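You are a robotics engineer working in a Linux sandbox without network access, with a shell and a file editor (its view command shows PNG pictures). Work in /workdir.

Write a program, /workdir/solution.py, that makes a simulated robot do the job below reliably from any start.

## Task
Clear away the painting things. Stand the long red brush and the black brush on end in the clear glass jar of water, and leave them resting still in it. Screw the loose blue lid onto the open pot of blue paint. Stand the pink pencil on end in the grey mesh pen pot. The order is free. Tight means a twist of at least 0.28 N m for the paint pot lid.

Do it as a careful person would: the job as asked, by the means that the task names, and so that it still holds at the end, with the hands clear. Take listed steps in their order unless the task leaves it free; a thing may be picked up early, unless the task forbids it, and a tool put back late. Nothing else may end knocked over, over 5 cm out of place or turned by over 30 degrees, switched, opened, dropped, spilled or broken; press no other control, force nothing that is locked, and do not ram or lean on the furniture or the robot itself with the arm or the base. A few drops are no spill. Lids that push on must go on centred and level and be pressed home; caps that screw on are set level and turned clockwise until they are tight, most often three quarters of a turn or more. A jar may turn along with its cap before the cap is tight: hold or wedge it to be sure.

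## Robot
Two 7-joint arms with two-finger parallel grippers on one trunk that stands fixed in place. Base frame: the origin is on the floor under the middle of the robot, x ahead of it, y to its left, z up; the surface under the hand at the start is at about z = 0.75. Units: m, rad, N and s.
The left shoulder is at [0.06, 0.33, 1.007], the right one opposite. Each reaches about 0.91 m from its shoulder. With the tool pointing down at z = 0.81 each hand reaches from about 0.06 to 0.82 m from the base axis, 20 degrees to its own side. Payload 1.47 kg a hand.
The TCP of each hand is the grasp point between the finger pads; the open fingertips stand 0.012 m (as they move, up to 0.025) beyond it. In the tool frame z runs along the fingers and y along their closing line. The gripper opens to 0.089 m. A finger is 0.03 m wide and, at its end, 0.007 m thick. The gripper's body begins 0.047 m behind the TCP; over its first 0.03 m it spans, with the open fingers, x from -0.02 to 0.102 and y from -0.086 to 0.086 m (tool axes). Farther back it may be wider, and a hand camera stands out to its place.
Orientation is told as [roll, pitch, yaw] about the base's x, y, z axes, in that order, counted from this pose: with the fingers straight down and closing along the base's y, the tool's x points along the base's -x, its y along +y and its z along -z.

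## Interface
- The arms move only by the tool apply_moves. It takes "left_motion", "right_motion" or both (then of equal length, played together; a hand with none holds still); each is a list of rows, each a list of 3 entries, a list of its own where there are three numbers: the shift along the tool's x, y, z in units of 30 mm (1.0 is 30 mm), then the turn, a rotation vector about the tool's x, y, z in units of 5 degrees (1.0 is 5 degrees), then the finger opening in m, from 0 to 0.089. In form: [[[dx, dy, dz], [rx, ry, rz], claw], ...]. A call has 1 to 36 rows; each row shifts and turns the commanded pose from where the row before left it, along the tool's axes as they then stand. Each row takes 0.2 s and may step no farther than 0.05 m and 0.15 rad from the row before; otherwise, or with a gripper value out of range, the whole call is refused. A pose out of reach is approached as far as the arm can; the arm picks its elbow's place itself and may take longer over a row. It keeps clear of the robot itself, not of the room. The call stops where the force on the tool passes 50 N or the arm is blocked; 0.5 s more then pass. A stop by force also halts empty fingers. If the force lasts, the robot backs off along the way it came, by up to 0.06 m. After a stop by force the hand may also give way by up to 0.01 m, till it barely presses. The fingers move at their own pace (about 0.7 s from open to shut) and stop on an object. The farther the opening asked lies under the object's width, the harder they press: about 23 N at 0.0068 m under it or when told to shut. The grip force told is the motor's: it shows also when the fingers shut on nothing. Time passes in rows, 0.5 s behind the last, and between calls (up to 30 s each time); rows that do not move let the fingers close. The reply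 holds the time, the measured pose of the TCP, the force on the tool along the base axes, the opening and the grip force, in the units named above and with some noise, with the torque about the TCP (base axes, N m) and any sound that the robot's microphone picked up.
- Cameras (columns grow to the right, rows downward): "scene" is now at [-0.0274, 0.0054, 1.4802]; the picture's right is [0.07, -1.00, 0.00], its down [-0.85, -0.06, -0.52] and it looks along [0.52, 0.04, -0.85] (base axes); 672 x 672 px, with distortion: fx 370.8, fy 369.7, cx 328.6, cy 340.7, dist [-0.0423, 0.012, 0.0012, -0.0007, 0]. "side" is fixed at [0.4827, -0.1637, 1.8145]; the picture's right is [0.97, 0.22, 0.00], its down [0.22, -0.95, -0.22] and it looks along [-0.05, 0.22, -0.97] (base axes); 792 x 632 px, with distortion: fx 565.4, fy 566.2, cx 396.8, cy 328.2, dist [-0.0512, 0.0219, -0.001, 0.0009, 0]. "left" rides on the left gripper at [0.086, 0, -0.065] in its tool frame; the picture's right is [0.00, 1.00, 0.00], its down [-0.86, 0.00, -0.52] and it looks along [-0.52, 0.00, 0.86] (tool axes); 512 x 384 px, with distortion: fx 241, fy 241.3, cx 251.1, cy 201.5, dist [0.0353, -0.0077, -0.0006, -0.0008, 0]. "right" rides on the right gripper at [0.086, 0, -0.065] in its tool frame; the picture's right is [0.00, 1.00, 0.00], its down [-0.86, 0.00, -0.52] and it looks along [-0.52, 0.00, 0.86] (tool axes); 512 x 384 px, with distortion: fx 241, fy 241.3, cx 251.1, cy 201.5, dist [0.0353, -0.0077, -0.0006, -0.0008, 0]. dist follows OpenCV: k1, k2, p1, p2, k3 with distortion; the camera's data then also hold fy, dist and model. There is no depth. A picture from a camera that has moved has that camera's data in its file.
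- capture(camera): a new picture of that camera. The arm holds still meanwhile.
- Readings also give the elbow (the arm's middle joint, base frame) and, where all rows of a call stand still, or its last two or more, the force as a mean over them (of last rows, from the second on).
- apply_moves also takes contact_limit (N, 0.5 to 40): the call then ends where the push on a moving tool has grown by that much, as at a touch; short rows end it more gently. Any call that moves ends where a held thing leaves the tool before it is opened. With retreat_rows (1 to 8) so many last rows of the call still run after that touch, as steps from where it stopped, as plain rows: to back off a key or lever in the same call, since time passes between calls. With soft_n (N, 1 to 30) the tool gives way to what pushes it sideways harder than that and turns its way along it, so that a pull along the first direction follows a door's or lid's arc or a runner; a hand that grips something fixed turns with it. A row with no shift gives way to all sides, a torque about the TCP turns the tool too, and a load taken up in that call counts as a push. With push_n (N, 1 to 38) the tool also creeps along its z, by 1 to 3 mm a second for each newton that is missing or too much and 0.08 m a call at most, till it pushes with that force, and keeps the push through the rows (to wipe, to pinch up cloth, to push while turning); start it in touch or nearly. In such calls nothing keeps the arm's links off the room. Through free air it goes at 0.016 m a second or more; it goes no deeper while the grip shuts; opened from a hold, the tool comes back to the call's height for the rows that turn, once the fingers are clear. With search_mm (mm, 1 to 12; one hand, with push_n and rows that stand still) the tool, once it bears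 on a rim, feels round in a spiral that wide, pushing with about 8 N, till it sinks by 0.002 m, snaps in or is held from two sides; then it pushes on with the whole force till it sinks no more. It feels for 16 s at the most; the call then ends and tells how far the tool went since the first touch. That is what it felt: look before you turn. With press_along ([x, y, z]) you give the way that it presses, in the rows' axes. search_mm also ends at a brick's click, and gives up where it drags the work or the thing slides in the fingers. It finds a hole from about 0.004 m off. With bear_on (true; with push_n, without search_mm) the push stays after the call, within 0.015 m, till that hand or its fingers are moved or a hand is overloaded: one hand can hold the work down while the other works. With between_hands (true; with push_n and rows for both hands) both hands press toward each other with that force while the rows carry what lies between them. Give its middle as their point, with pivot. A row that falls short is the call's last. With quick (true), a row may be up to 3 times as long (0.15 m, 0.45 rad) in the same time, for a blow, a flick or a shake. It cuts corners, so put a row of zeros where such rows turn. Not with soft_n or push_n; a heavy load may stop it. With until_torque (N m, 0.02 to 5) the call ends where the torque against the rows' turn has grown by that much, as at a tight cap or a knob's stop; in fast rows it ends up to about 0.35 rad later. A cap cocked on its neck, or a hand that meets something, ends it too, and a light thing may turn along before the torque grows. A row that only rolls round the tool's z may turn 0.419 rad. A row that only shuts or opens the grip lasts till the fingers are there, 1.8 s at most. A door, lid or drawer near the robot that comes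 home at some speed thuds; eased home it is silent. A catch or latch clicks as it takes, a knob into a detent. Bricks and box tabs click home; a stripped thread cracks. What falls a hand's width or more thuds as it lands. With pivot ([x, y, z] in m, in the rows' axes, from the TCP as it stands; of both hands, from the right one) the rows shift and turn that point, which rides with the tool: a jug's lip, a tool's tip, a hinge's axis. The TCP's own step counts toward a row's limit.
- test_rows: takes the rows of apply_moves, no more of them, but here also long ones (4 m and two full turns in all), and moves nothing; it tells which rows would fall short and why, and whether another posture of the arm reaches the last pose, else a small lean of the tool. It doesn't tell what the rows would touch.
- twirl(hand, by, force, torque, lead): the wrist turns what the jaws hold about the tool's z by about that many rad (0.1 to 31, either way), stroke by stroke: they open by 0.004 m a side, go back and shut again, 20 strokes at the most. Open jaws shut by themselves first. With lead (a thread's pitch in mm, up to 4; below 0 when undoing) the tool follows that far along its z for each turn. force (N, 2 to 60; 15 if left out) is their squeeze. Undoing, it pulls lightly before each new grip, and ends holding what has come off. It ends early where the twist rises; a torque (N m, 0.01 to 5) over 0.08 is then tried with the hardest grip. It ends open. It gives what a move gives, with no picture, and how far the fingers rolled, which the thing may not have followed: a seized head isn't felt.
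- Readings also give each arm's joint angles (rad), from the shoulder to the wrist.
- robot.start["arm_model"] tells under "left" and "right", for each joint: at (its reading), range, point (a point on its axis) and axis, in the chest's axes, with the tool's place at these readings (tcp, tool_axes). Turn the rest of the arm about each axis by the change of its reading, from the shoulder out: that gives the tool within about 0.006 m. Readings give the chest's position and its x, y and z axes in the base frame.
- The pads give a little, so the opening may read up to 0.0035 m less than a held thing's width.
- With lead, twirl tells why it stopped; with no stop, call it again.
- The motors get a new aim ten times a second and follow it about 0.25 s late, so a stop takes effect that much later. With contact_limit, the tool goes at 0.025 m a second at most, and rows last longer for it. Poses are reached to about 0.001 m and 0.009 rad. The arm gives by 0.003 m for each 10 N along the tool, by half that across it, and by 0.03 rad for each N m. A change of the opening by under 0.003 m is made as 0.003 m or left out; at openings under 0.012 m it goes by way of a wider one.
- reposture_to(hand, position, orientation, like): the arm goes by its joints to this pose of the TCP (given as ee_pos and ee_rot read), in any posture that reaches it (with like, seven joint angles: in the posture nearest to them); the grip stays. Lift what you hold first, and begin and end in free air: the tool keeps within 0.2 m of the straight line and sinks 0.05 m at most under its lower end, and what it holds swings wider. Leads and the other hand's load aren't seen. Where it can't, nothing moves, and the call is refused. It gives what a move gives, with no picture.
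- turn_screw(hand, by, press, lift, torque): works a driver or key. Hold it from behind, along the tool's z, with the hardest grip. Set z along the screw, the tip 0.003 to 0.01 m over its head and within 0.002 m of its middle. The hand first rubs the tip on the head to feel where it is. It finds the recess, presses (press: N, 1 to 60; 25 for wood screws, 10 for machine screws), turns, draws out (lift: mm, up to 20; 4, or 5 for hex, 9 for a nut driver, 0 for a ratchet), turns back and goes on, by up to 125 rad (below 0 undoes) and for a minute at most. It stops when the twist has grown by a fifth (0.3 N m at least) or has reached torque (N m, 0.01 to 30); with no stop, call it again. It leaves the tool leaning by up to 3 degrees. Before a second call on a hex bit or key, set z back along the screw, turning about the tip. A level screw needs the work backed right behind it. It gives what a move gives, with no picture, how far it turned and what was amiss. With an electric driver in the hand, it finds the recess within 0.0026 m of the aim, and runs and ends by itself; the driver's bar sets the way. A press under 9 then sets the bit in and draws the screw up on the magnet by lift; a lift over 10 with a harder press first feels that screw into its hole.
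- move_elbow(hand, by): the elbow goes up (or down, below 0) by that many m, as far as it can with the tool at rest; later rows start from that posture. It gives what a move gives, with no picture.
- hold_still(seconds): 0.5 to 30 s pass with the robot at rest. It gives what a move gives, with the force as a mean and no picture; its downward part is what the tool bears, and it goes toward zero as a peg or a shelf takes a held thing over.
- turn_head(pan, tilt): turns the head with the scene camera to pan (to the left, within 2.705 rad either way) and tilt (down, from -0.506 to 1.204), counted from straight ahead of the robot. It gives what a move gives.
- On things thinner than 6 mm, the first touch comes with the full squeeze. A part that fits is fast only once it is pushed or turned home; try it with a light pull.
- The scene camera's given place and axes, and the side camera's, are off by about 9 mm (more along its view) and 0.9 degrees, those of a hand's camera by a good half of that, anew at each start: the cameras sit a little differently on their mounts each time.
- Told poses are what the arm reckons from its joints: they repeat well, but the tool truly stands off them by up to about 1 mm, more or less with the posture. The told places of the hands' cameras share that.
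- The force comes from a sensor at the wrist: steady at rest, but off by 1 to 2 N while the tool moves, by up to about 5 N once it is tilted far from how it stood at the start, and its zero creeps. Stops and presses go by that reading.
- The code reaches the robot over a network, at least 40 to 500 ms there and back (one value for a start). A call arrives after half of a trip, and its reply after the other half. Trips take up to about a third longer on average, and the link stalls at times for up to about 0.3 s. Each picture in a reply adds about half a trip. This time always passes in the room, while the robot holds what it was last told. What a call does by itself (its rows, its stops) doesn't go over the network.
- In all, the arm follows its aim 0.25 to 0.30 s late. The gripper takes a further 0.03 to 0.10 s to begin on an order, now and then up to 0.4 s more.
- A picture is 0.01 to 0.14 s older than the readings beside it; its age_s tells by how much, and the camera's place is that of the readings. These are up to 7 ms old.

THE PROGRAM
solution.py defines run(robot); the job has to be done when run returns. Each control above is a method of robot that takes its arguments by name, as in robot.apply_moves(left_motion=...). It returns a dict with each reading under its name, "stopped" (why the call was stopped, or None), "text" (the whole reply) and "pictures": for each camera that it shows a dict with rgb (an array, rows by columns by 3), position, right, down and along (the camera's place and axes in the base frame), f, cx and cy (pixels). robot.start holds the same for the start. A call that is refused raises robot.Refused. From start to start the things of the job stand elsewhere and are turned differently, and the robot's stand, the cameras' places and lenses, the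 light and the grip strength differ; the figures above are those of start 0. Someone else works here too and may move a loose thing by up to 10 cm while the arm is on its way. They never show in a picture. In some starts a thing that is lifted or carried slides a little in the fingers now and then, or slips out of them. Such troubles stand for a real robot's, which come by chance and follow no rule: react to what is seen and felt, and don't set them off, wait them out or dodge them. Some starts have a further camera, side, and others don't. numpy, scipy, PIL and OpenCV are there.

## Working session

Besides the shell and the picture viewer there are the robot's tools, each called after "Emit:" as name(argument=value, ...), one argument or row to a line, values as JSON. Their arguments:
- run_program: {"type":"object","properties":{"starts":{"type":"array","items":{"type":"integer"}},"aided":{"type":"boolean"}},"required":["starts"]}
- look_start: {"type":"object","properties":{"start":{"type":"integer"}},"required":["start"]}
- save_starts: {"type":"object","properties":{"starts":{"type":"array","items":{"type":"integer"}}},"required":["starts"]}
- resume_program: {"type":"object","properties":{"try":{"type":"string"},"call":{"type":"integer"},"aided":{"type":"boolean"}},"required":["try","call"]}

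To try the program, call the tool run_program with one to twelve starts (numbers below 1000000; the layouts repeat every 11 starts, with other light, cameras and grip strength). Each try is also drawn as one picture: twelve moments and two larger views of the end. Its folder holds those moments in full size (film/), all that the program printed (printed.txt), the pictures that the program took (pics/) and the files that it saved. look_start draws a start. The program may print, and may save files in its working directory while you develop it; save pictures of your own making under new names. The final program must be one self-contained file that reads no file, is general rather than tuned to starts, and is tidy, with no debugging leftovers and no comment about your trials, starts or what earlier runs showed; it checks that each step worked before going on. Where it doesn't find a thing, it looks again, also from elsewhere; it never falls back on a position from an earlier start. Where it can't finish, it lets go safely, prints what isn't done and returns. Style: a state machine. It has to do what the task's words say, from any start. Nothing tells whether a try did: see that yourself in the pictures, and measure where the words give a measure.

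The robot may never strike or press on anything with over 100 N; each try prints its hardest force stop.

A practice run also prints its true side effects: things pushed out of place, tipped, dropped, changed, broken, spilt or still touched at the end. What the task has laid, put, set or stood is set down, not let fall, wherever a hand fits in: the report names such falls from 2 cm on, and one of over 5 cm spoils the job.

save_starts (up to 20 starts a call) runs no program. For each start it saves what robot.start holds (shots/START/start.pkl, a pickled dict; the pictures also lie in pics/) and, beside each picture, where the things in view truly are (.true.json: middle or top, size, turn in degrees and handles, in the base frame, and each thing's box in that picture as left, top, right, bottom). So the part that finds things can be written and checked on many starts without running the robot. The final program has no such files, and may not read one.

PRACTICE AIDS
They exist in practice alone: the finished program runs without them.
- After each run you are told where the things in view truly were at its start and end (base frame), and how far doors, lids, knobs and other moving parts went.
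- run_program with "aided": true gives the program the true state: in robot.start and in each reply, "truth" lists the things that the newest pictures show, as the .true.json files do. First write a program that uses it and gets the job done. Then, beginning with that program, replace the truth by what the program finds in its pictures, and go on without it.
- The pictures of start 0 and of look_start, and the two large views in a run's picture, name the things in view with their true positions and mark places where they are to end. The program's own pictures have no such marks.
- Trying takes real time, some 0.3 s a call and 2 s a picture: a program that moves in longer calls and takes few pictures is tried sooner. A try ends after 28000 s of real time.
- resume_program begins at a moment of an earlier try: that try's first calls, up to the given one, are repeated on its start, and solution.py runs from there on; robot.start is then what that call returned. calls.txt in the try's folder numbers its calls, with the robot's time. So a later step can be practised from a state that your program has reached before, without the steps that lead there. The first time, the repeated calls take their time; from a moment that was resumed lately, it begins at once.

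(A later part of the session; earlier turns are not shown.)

```bash
cd /workdir && ls && wc -l src/*.py && cat build.sh
```

```text
__pycache__
build.sh
cam.py
corr.pkl
data.py
dev.py
exp
mk.sh
mock
mock.py
mock_solution.py
mockall.sh
mont.py
pics
runs
shots
show.py
solution.py
src
src_017
start0
sub.py
sumry.sh
tools_truth.py
v
   213 src/10_geometry.py
   172 src/20_robot.py
   254 src/30_scene.py
   127 src/40_view.py
   185 src/50_finding.py
   147 src/55_stickfinding.py
    68 src/57_reading.py
   116 src/60_eyes.py
    86 src/70_handling.py
   363 src/75_lid.py
   160 src/80_sticks.py
   185 src/90_machine.py
  2076 total
#!/bin/bash
# ./build.sh [exp modules...]   (OUT=file to build elsewhere)
out=${OUT:-solution.py}
f="src/*.py"; for e in "$@"; do f="$f exp/$e.py"; done
first=1; for p in $f; do [ $first = 1 ] || printf '\n\n'; first=0; cat $p; done > $out
python3 -c "compile(open('$out').read(),'$out','exec')" && wc -l $out
```

```bash
cd /workdir && cat src/10_geometry.py src/20_robot.py src/30_scene.py
```

```text
"""Clears away the painting things: the lid is screwed onto the paint pot, the pencil
is stood in the pen pot and both brushes are stood, bristles down, in the jar."""
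import enum
import functools
import itertools
import math
from collections import Counter, namedtuple

import cv2
import numpy as np
from scipy.optimize import least_squares
from scipy.spatial import cKDTree
from scipy.spatial.transform import Rotation
from scipy.special import erf

# ---------------------------------------------------------------------------- geometry

HANDS = ("left", "right")
OTHER = {"left": "right", "right": "left"}
UP = np.array([0.0, 0.0, 1.0])
TOOL_DOWN = np.diag([-1.0, 1.0, -1.0])
TABLE = 0.75
WIDE_OPEN = 0.089
rad = math.radians


def unit(v):
    v = np.asarray(v, float)
    return v / np.maximum(np.linalg.norm(v, axis=-1, keepdims=True), 1e-12)


def heading(angle):
    return np.array([math.cos(angle), math.sin(angle), 0.0])


def around(step, first=0):
    """Angles all the way round, from degrees."""
    return np.radians(np.arange(first, first + 360, step))


def ring(centre, radius, count):
    angles = around(360 / count)
    return centre + radius * np.column_stack([np.cos(angles), np.sin(angles), np.zeros(count)])


def rotation(vector):
    return Rotation.from_rotvec(vector).as_matrix()


def rotation_vector(matrix):
    return Rotation.from_matrix(matrix).as_rotvec()


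def tool_axes(z, x):
    """The orientation with the fingers along z and the camera towards x."""
    z = unit(z)
    x = unit(x - np.dot(x, z) * z)
    return np.column_stack([x, np.cross(z, x), z])


def at_height(xy, height):
    return np.array([xy[0], xy[1], TABLE + height])


def segment_distance(points, a, b):
    along = np.clip(np.sum((points - a) * (b - a), axis=-1) / (np.sum((b - a) ** 2, axis=-1) + 1e-12), 0.0, 1.0)
    return np.linalg.norm(points - a - along[..., None] * (b - a), axis=-1)


class Pose(namedtuple("Pose", "p R")):
    """A place and the axes there, as the columns of R."""

    def world(self, local):
        return self.p + np.asarray(local) @ self.R.T

    def local(self, world):
        return (np.asarray(world) - self.p) @ self.R

    def shifted(self, by):
        return Pose(self.p + by, self.R)

    def turned(self, vector, about):
        turn = rotation(vector)
        return Pose(about + turn @ (self.p - about), turn @ self.R)

    def backed(self, by):
        return self.shifted(-by * self.R[:, 2])

    def leaned(self, angle):
        """With the wrist leaned towards the robot, for a longer reach."""
        return self.turned((0.0, -angle, 0.0), self.p)

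    def gap(self, goal):
        return np.linalg.norm(goal.p - self.p), np.linalg.norm(rotation_vector(self.R.T @ goal.R))


def subdivide(poses, step, turn):
    """The poses with others put in between, no farther apart than step and turn."""
    path = [poses[0]]
    for a, b in zip(poses, poses[1:]):
        shift, turning = b.p - a.p, rotation_vector(a.R.T @ b.R)
        count = max(1, math.ceil(np.linalg.norm(shift) / step), math.ceil(np.linalg.norm(turning) / turn))
        shares = np.arange(1, count + 1)[:, None] / count
        path += map(Pose, a.p + shares * shift, a.R @ rotation(shares * turning))
    return path


# --------------------------------------------------------------------- the robot's shape

FINGER_HALF_WIDTH = 0.016
LINK_BALLS, CAMERA_BALLS = 10, 6
CAMERA_PLACE = np.array([0.086, 0.0, -0.065])
CAMERA_AXES = np.column_stack([[0, 1, 0], unit([-0.857, 0, -0.515]), unit([-0.515, 0, 0.857])])


def fingertip(opening):
    """How far the fingertips stand beyond the TCP; the fingers swing on links."""
    return math.sqrt(0.055 ** 2 - (opening / 2 - 0.009) ** 2) - 0.0304


def balls(xs, ys, zs, radius):
    return [(x, y, z, radius) for x in xs for y in ys for z in zs]


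def ball_chain(a, b, radius, count):
    return [(*point, radius) for point in np.linspace(a, b, count)]


@functools.lru_cache(maxsize=None)
def hand_balls(opening):
    """The hand as balls (x, y, z, radius) in the tool frame."""
    tip, half = fingertip(opening), opening / 2
    across = np.linspace(-0.0125, 0.0125, 4)
    shape = []
    for side in (-1, 1):
        knuckle = (0.0, side * (0.047 + 0.35 * opening), -0.038 - 0.34 * opening)
        shape += balls(across, [side * (half + 0.0035)], [tip - 0.0035, tip - 0.009], 0.0035)
        shape += balls([-0.0095, 0, 0.0095], [side * (half + 0.0065)],
                       tip - np.array([0.017, 0.026, 0.035]), 0.0065)
        shape += balls([-0.006, 0.006], [side * (half + 0.008)], [tip - 0.047, tip - 0.06], 0.009)
        shape += ball_chain((0, side * (half + 0.012), tip - 0.046), knuckle, 0.008, 5)
        shape += ball_chain(knuckle, (0, side * 0.04, -0.085), 0.009, 4)
        shape += balls([-0.011, 0.011], side * np.array([0.009, 0.026, 0.043]), [-0.056], 0.01)
    for z, radius, reach in ((-0.07, 0.023, 0.029), (-0.09, 0.028, 0.023), (-0.115, 0.033, 0.016)):
        shape += balls([0], [-reach, 0, reach], [z], radius)
    shape += balls([0], [0], np.linspace(-0.145, -0.27, 6), 0.042)
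    shape += [(0, 0.045, -0.165, 0.014)]
    shape += balls([-0.05], [-0.01, 0.01], [-0.087, -0.1, -0.113], 0.009)
    shape += ball_chain((0.035, 0, -0.12), (0.08, 0, -0.088), 0.008, 5)
    shape += [(0.093, 0, -0.077, 0.021)]
    return np.array(shape)


def place_balls(shape, p, R):
    """Balls of the tool frame in the base frame, for one pose or for many."""
    centres = np.asarray(p)[..., None, :] + shape[:, :3] @ np.swapaxes(R, -1, -2)
    radii = np.broadcast_to(shape[:, 3:], centres.shape[:-1] + (1,))
    return np.concatenate([centres, radii], axis=-1)


def lowest(balls):
    return (balls[..., 2] - balls[..., 3]).min()


class Kinematics:
    """One arm's joints. All methods work on many postures (rows of seven angles) at once."""

    def __init__(self, model, chest):
        self.zero = np.array(model["at"])
        self.low, self.high = np.array(model["range"]).T
        self.points = chest.world(model["point"])
        self.axes = unit(np.array(model["axis"]) @ chest.R.T)
        self.tool = Pose(chest.world(model["tcp"]), chest.R @ np.array(model["tool_axes"]).T)
        self.shoulder = self.points[0]

    def forward(self, postures):
        """Each joint's point and axis, and the tool's place and axes."""
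        count = len(postures)
        turn, shift = np.tile(np.eye(3), (count, 1, 1)), np.zeros((count, 3))
        points, axes = np.empty((count, 7, 3)), np.empty((count, 7, 3))
        for j, (point, axis) in enumerate(zip(self.points, self.axes)):
            points[:, j], axes[:, j] = turn @ point + shift, turn @ axis
            angle = (postures[:, j] - self.zero[j])[:, None, None]
            cross = np.cross(np.eye(3), axis)
            turn = turn @ (np.eye(3) + np.sin(angle) * cross + (1 - np.cos(angle)) * (cross @ cross))
            shift = points[:, j] - turn @ point
        return points, axes, turn @ self.tool.p + shift, turn @ self.tool.R

    def solve(self, p, R, postures, rounds):
        """Postures near the given ones that reach the poses, and which of them do."""
        for _ in range(rounds + 1):
            solved = postures
            points, axes, tcp, tool = self.forward(postures)
            error = np.hstack([p - tcp, 0.3 * rotation_vector(R @ np.swapaxes(tool, 1, 2))])
            slopes = np.concatenate([np.cross(axes, tcp[:, None] - points), 0.3 * axes], axis=2)
            normal = np.swapaxes(slopes, 1, 2) @ slopes + 2e-4 * np.eye(6)
            step = (slopes @ np.linalg.solve(normal, error[..., None]))[..., 0]
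            step /= np.maximum(1.0, np.abs(step).max(axis=1, keepdims=True) / 0.6)
            postures = np.clip(postures + step, self.low, self.high)
        return solved, np.linalg.norm(error, axis=1) < 0.002

    def limit_margin(self, postures):
        return np.minimum(postures - self.low, self.high - postures).min(axis=-1)

    @staticmethod
    def link_balls(points, axes):
        """The upper arm, the forearm and the wrist as balls."""
        shoulder, elbow, wrist = points[:, 1], points[:, 3], points[:, 5]
        forearm = wrist + axes[:, 4] * np.sum((elbow - wrist) * axes[:, 4], axis=1, keepdims=True)
        parts = [(shoulder + (elbow - shoulder) * s, 0.085) for s in (0.35, 0.7, 1.0)]
        parts += [(forearm + (wrist - forearm) * s, 0.068) for s in np.linspace(0, 0.8, 5)]
        parts += [(wrist + axes[:, 5] * s, 0.052) for s in (-0.035, 0.035)]
        return np.stack([np.column_stack([c, np.full(len(c), r)]) for c, r in parts], axis=1)
# ------------------------------------------------------------------------------- motion


class Setback(Exception):
    """A step did not go as planned; the state machine looks again and goes on from there."""


Load = namedtuple("Load", "name place balls")


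class Arm:
    """Commands one arm and keeps its commanded pose, its finger opening and its load."""

    def __init__(self, body, name):
        start = body.readings
        self.body, self.robot, self.name = body, body.robot, name
        chest = Pose(np.array(start["chest position"]), np.array(start["chest axes"]).T)
        self.kinematics = Kinematics(start["arm_model"][name], chest)
        self.side = np.sign(self.kinematics.shoulder[1])
        self.aim = self.pose
        self.claw = WIDE_OPEN
        self.load = None

    def read(self, key):
        return np.array(self.body.readings[f"{self.name}_{key}"])

    @property
    def pose(self):
        turn = Rotation.from_euler("xyz", self.read("ee_rot")).as_matrix()
        return Pose(self.read("ee_pos"), turn @ TOOL_DOWN)

    @property
    def posture(self):
        return self.read("joint angles")

    @property
    def opening(self):
        return float(self.read("opening"))

    def shape(self, opening=None):
        """The hand and what it holds, as balls in the tool frame."""
        hand = hand_balls(round(self.opening if opening is None else opening, 3))
        return hand if self.load is None else np.vstack([hand, self.load.balls])

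    def holds(self):
        """Whether something stands between the fingers and keeps them from closing."""
        return self.opening > self.claw + 0.003

    def balls(self):
        """The whole arm as it stands, as balls in the base frame."""
        points, axes, _, _ = self.kinematics.forward(self.posture[None])
        return np.vstack([Kinematics.link_balls(points, axes)[0], place_balls(self.shape(), *self.pose)])

    def wrench_about(self, point):
        """The force on the tool and its torque about the point, as two rows."""
        force = self.read("contact_force")
        return np.array([force, self.read("ft_torque") + np.cross(self.pose.p - point, force)])

    def weight(self):
        """The downward force on the tool, at rest."""
        self.body.rest(3.0)
        return -self.read("contact_force")[2]

    def _rows(self, path):
        return [[(a.local(b.p) / 0.03).tolist(), (rotation_vector(a.R.T @ b.R) / rad(5)).tolist(), self.claw]
                for a, b in zip(path, path[1:])]

    def _play(self, rows, **options):
        return self.body.note(self.robot.apply_moves(**{f"{self.name}_motion": rows}, **options))

    def reaches(self, *poses):
        rows = self._rows(subdivide([self.aim, *poses], 0.1, 0.4))
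        return "fall short" not in self.robot.test_rows(**{f"{self.name}_motion": rows})["text"]

    def move(self, *poses, step=0.035, turn=0.13, **options):
        """Goes through the poses in straight lines. Returns why it stopped early, or None."""
        path = subdivide([self.aim, *poses], step, turn)
        for first in range(0, len(path) - 1, 36):
            part = path[first:first + 37]
            stopped = self._play(self._rows(part), **options)["stopped"]
            distance, angle = self.pose.gap(part[-1])
            on_course = distance < 0.004 and angle < 0.05
            self.aim = part[-1] if on_course and not stopped and "push_n" not in options else self.pose
            if stopped:
                return stopped
            if not on_course and "push_n" not in options:
                return "fell short"
        return None

    def go(self, *poses, **options):
        """Like move, for a way that has to be free."""
        stopped = self.move(*poses, **options)
        if stopped == "fell short" and self.pose.gap(poses[-1])[0] < 0.015:
            stopped = self.move(poses[-1], **options)
        if stopped:
            raise Setback(f"the {self.name} arm was stopped: {stopped}")

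    def settle(self, pose):
        """Goes to the pose and takes out what the arm is left short of it."""
        self.go(pose)
        for _ in range(3):
            error = pose.p - self.pose.p
            if np.linalg.norm(error[:2]) < 0.0002:
                break
            self.go(self.aim.shifted(error))

    def feel(self, *poses, step=0.002, force=2.0):
        """Goes slowly through the poses. Returns whether it touched something on the way."""
        return self.move(*poses, step=step, contact_limit=force) not in (None, "fell short")

    def touch_down(self, depth, force=1.5):
        """Goes down till the tool bears on something with that force, by the depth at most.

        Returns where the push acts, as a level shift from the TCP, or None if nothing is met."""
        start = self.aim
        self.go(*[start] * 3)
        unloaded = self.wrench_about(self.pose.p)
        self.feel(start.shifted(-depth * UP), step=0.0012)
        for z in np.arange(self.aim.p[2] - 0.0006, start.p[2] - depth, -0.0006):
            self.go(*[Pose(np.append(start.p[:2], z), start.R)] * 3)
            push, torque = self.wrench_about(self.pose.p) - unloaded
            if push[2] > force:
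                return np.cross(UP, torque) / push[2]
        return None

    def set_fingers(self, opening):
        self.claw = float(np.clip(opening, 0.0, WIDE_OPEN))
        self._play([[[0, 0, 0], [0, 0, 0], self.claw]] * 2)
        if self.pose.gap(self.aim)[0] > 0.003:
            self.aim = self.pose
        return self.opening

    def release(self, opening):
        self.load = None
        self.set_fingers(opening)

    def swing(self, posture, pose=None, halvings=2):
        """Goes by its joints to the posture, in parts if need be. Returns False if the robot refuses."""
        if pose is None:
            _, _, p, R = self.kinematics.forward(posture[None])
            pose = Pose(p[0], R[0])
        angles = Rotation.from_matrix(pose.R @ TOOL_DOWN).as_euler("xyz")
        try:
            reply = self.robot.reposture_to(hand=self.name, position=pose.p.tolist(),
                                            orientation=angles.tolist(), like=posture.tolist())
        except self.robot.Refused:
            return (halvings > 0 and self.swing((self.posture + posture) / 2, None, halvings - 1)
                    and self.swing(posture, pose, halvings - 1))
        self.body.note(reply)
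        distance, angle = self.pose.gap(pose)
        self.aim = pose if distance < 0.003 and angle < 0.03 else self.pose
        if reply["stopped"]:
            raise Setback(f"the {self.name} arm was stopped: {reply['stopped']}")
        return True


class Body:
    """The robot: its two arms and its newest readings."""

    def __init__(self, robot):
        self.robot, self.readings = robot, robot.start
        self.arms = {name: Arm(self, name) for name in HANDS}

    def note(self, reply):
        self.readings = reply
        return reply

    def other(self, arm):
        return self.arms[OTHER[arm.name]]

    def rest(self, seconds=0.5):
        self.note(self.robot.hold_still(seconds=seconds))
# ------------------------------------------------------------------------ what is where

Round = namedtuple("Round", "radius height bore floor")
ROUNDS = {
    "jar": Round(0.033, 0.088, 0.029, 0.004),
    "pen pot": Round(0.040, 0.098, 0.037, 0.004),
    "open pot": Round(0.026, 0.050, 0.0, 0.0),
    "closed pot": Round(0.026, 0.056, 0.0, 0.0),
    "lid": Round(0.024, 0.012, 0.0, 0.0),
}
Slender = namedtuple("Slender", "length radius grips vessel either_end")
STICKS = {
    "pencil": Slender(0.150, 0.0035, (0.132, 0.126), "pen pot", True),
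    "black brush": Slender(0.180, 0.0036, (0.116, 0.124, 0.110), "jar", False),
    "red brush": Slender(0.225, 0.0046, (0.126, 0.138, 0.116), "jar", False),
}
CLUTTER_HEIGHT = 0.035
NEAR_EDGE = 0.46


class Stick(namedtuple("Stick", "foot top")):
    """A brush or pencil by its two ends. The foot of a brush is the tip of its bristles."""

    @property
    def direction(self):
        return unit(self.top - self.foot)

    @property
    def middle(self):
        return (self.foot + self.top) / 2

    def point(self, from_foot):
        return self.foot + np.multiply.outer(from_foot, self.direction)

    @property
    def stands(self):
        return self.direction[2] > 0.6

    def reversed(self):
        return Stick(self.top, self.foot)

    def balls(self, radius):
        return np.array(ball_chain(self.foot, self.top, radius, 30))


def cylinder_distance(points, xy, radius, top):
    outward = np.hypot(points[..., 0] - xy[0], points[..., 1] - xy[1]) - radius
    upward = points[..., 2] - top
    return np.hypot(np.maximum(outward, 0), np.maximum(upward, 0)) + np.minimum(np.maximum(outward, upward), 0)


class Scene:
    """The things of the job as last seen, and everything else that the arms must keep off."""

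    def __init__(self):
        self.rounds = {}
        self.sticks = {}
        self.clutter = None

    def move_round(self, name, xy):
        """Notes a round thing's new place. What stands in it has gone along."""
        shift = np.append(xy - self.rounds[name], 0.0)
        self.rounds[name] = xy
        for inside, stick in self.sticks.items():
            if stick.stands and STICKS[inside].vessel == name:
                self.sticks[inside] = Stick(stick.foot + shift, stick.top + shift)

    def balls(self, ignore=()):
        """The round things, roughly, as balls."""
        chains = [ball_chain(at_height(xy, 0.01), at_height(xy, ROUNDS[name].height - 0.01), ROUNDS[name].radius, 4)
                  for name, xy in self.rounds.items() if name not in ignore]
        return np.reshape(chains, (-1, 4)) + (0, 0, 0, 0.004)

    def clearance(self, balls, ignore=()):
        """The least gap between the balls (last two axes) and whatever is not ignored."""
        points = balls[..., :3]
        gaps = [cylinder_distance(points, (-0.03, 0.0), 0.08, 1.6)]
        if "table" not in ignore:
            gaps.append(points[..., 2] - TABLE)
        gaps += [cylinder_distance(points, xy, ROUNDS[name].radius, TABLE + ROUNDS[name].height)
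                 for name, xy in self.rounds.items() if name not in ignore]
        gaps += [segment_distance(points, *stick) - STICKS[name].radius
                 for name, stick in self.sticks.items() if name not in ignore]
        return (np.min(gaps, axis=0) - balls[..., 3]).min(axis=-1)

    def clutter_gap(self, balls):
        """Like clearance, to whatever on the table is not bare wood and no thing of the job."""
        above = np.maximum(balls[..., 2] - TABLE - CLUTTER_HEIGHT, 0)
        return (np.hypot(self.clutter.distance(balls), above) - balls[..., 3]).min(axis=-1)

    def tightness(self, shape, poses, least, wanted, ignore=()):
        """The cost of moving the balls through the poses: infinite with a gap under the least."""
        path = subdivide(poses, 0.015, 0.12)
        balls = place_balls(shape, np.array([a.p for a in path]), np.array([a.R for a in path]))
        gap = self.clearance(balls, ignore).min()
        if gap < least:
            return math.inf
        return squeeze(gap, wanted) + 0.5 * squeeze(max(self.clutter_gap(balls).min(), 0.0), 0.012)


def squeeze(gap, wanted):
    """The cost of passing nearer to something than wanted."""
    return 3.0 * np.maximum(0.0, 1.0 - gap / wanted) ** 2


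def gap_between(balls, others):
    """The least gap between the balls (last two axes) and one set of others."""
    gaps = np.full(balls.shape[:-1], np.inf)
    for radius in np.unique(others[:, 3]):
        near, _ = cKDTree(others[others[:, 3] == radius, :3]).query(balls[..., :3], distance_upper_bound=0.3)
        gaps = np.minimum(gaps, near - radius)
    return (gaps - balls[..., 3]).min(axis=-1)


# ----------------------------------------------------------------------------- planning

Route = namedtuple("Route", "cost poses detail")
Plan = namedtuple("Plan", "cost arm route postures")
USUAL_POSTURE = np.array([0.4, 0.2, -0.2, 1.9, 0.0, 1.0, 0.0])
POSTURE_SPREAD = np.array([0.7, 0.5, 0.7, 0.4, 1.1, 0.6, 1.8])


class Planner:
    """Chooses among routes (tool poses joined by straight lines) and travels to their start."""

    def __init__(self, body, scene):
        self.body, self.scene = body, scene
        self.random = np.random.default_rng(0)
        self.variety = 0.0

    def plans(self, arm, routes, most=48, tries=14, keep_off=None):
        """The routes that the arm can follow, its links clear of the balls to keep off, the best first.

        With some variety, a step that has failed is not done in just the same way again."""
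        routes = sorted((route._replace(cost=route.cost + self.variety * self.random.random())
                         for route in routes if route.cost < math.inf), key=lambda route: route.cost)
        for first in range(0, len(routes), most):
            found = self._follow(arm, routes[first:first + most], tries, keep_off)
            if found:
                return found
        return []

    def _follow(self, arm, routes, tries, keep_off):
        kinematics = arm.kinematics
        count = len(routes) * tries
        postures = USUAL_POSTURE + self.random.normal(size=(count, 7)) * POSTURE_SPREAD
        postures[::tries] = arm.posture
        postures = np.clip(postures, kinematics.low + 0.1, kinematics.high - 0.1)
        alive, strain, passed = np.ones(count, bool), np.zeros(count), []
        for k in range(len(routes[0].poses)):
            p = np.repeat([route.poses[k].p for route in routes], tries, axis=0)
            R = np.repeat([route.poses[k].R for route in routes], tries, axis=0)
            before = postures
            postures, reached = kinematics.solve(p, R, postures, 8 if k else 25)
            points, axes, _, _ = kinematics.forward(postures)
            links = kinematics.link_balls(points, axes)
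            room = self.scene.clearance(links)
            if keep_off is not None:
                room = np.minimum(room, gap_between(links, keep_off) - 0.03)
            margin = kinematics.limit_margin(postures)
            alive &= reached & (margin > 0.12) & (room > 0.012) & (postures[:, 3] > 0.52)
            alive &= (postures[:, 3] < 2.85) & (points[:, 3, 2] > TABLE + 0.25)
            if k:
                alive &= np.abs(postures - before).max(axis=1) < 1.2
            strain = np.maximum(strain, 2.0 * np.maximum(0, 0.5 - margin) + 15 * np.maximum(0, 0.06 - room)
                                + 3.0 * (1.32 - points[:, 3, 2]) + 0.12 * np.abs(postures[:, 2])
                                + 1.5 * np.maximum(0, 0.12 - arm.side * points[:, 3, 1])
                                + 0.8 * np.maximum(0, np.abs(postures[:, 3] - 1.8) - 0.6)
                                + 0.6 * np.maximum(0, np.abs(postures[:, 4]) - 1.5))
            passed.append(postures)
        passed = np.stack(passed, axis=1)
        cost = strain + 0.03 * np.abs(passed[:, 0] - arm.posture).sum(axis=1)
        cost = np.where(alive, cost, np.inf).reshape(len(routes), tries)
        found = [Plan(route.cost + cost[i].min(), arm, route, passed[i * tries + cost[i].argmin()])
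                 for i, route in enumerate(routes) if np.isfinite(cost[i].min())]
        return sorted(found, key=lambda plan: plan.cost)

    def arm_balls(self, arm, postures, opening=None):
        points, axes, p, R = arm.kinematics.forward(postures)
        return np.concatenate([Kinematics.link_balls(points, axes), place_balls(arm.shape(opening), p, R)], axis=1)

    def room(self, arm, postures):
        """How far the whole arm keeps from the scene, the other arm and its own base."""
        balls = self.arm_balls(arm, postures)
        room = np.minimum(self.scene.clearance(balls), gap_between(balls, self.body.other(arm).balls()))
        far_end = balls[:, 7:]
        for each in self.body.arms.values():
            base = cylinder_distance(far_end, each.kinematics.shoulder, 0.075, each.kinematics.shoulder[2] + 0.07)
            room = np.minimum(room, (base - far_end[..., 3]).min(axis=1))
        reach = (np.hypot(balls[..., 0] - 0.2, 0.8 * balls[..., 1]) + balls[..., 3]).max(axis=1)
        return np.minimum(room, 0.8 - reach)

    def _leg_is_free(self, arm, a, b):
        postures = np.linspace(a, b, 3 + int(np.abs(b - a).max() / 0.05))
        room = self.room(arm, postures)
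        steps = np.arange(len(room))
        wanted = np.minimum(0.04, np.minimum(room[0] + 0.004 * steps, room[-1] + 0.004 * steps[::-1]) - 0.006)
        return bool(np.all(room >= wanted))

    def _raised(self, arm, posture, by):
        _, _, p, R = arm.kinematics.forward(posture[None])
        raised, reached = arm.kinematics.solve(p + by * UP, R, posture[None], 12)
        return [raised[0]] if reached[0] else []

    def _ways(self, arm, goal):
        start = arm.posture
        yield [goal]
        for by in (0.07, 0.15):
            out, into = self._raised(arm, start, by), self._raised(arm, goal, by)
            yield from (out + [goal], into + [goal], out + into + [goal])
        kinematics = arm.kinematics
        for spread in np.linspace(0.15, 0.7, 40):
            via = (start + goal) / 2 + self.random.normal(size=7) * spread
            via[1] -= 0.3
            via = np.clip(via, kinematics.low + 0.15, kinematics.high - 0.15)
            if self.room(arm, via[None])[0] > 0.05:
                yield from ([via, goal], out + [via] + into + [goal])

    @staticmethod
    def _strays(arm, postures):
        """Whether the hand swings high, or out past the table's edge, on its way through the postures."""
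        path = np.vstack([np.linspace(a, b, 15) for a, b in zip(postures, postures[1:])])
        x, y, z = arm.kinematics.forward(path)[2].T
        return (x.min() < min(x[0], x[-1], NEAR_EDGE) - 0.02 or z.max() > max(z[0], z[-1]) + 0.16
                or np.abs(y).max() > max(abs(y[0]), abs(y[-1]), 0.5) + 0.03)

    def travel(self, plan, over_table=False):
        """Takes the arm to the start of the plan's route. Returns False if no way is free."""
        arm, goal = plan.arm, plan.postures[0]
        if self.room(arm, goal[None])[0] < 0.008:
            return False
        for way in self._ways(arm, goal):
            if over_table and self._strays(arm, [arm.posture] + way):
                continue
            if all(self._leg_is_free(arm, a, b) for a, b in zip([arm.posture] + way, way)):
                return all(arm.swing(via) for via in way[:-1]) and arm.swing(goal, plan.route.poses[0])
        return False

    def begin(self, plans, what):
        """Travels to the start of the best plan that the robot agrees to, and returns that plan.

        What the hand holds is carried over the table and no higher than need be, if there is such a way."""
        for choosy, plan in itertools.product((True, False), plans[:8]):
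            arm, poses = plan.arm, plan.route.poses
            if self.travel(plan, choosy and arm.load is not None) and (len(poses) < 2 or arm.reaches(*poses[1:])):
                return plan
        raise Setback(f"found no way to {what}")

    def park(self, arm):
        """Puts the arm out of the way, high at its own side."""
        place = np.array([0.34, 0.50 * arm.side, TABLE + 0.33])
        if np.linalg.norm(arm.pose.p - place) > 0.01:
            routes = [Route(0.0, [Pose(place, tool_axes(-UP, heading(rad(a))))], None) for a in range(0, 360, 45)]
            self.begin(self.plans(arm, routes), f"park the {arm.name} arm")
```

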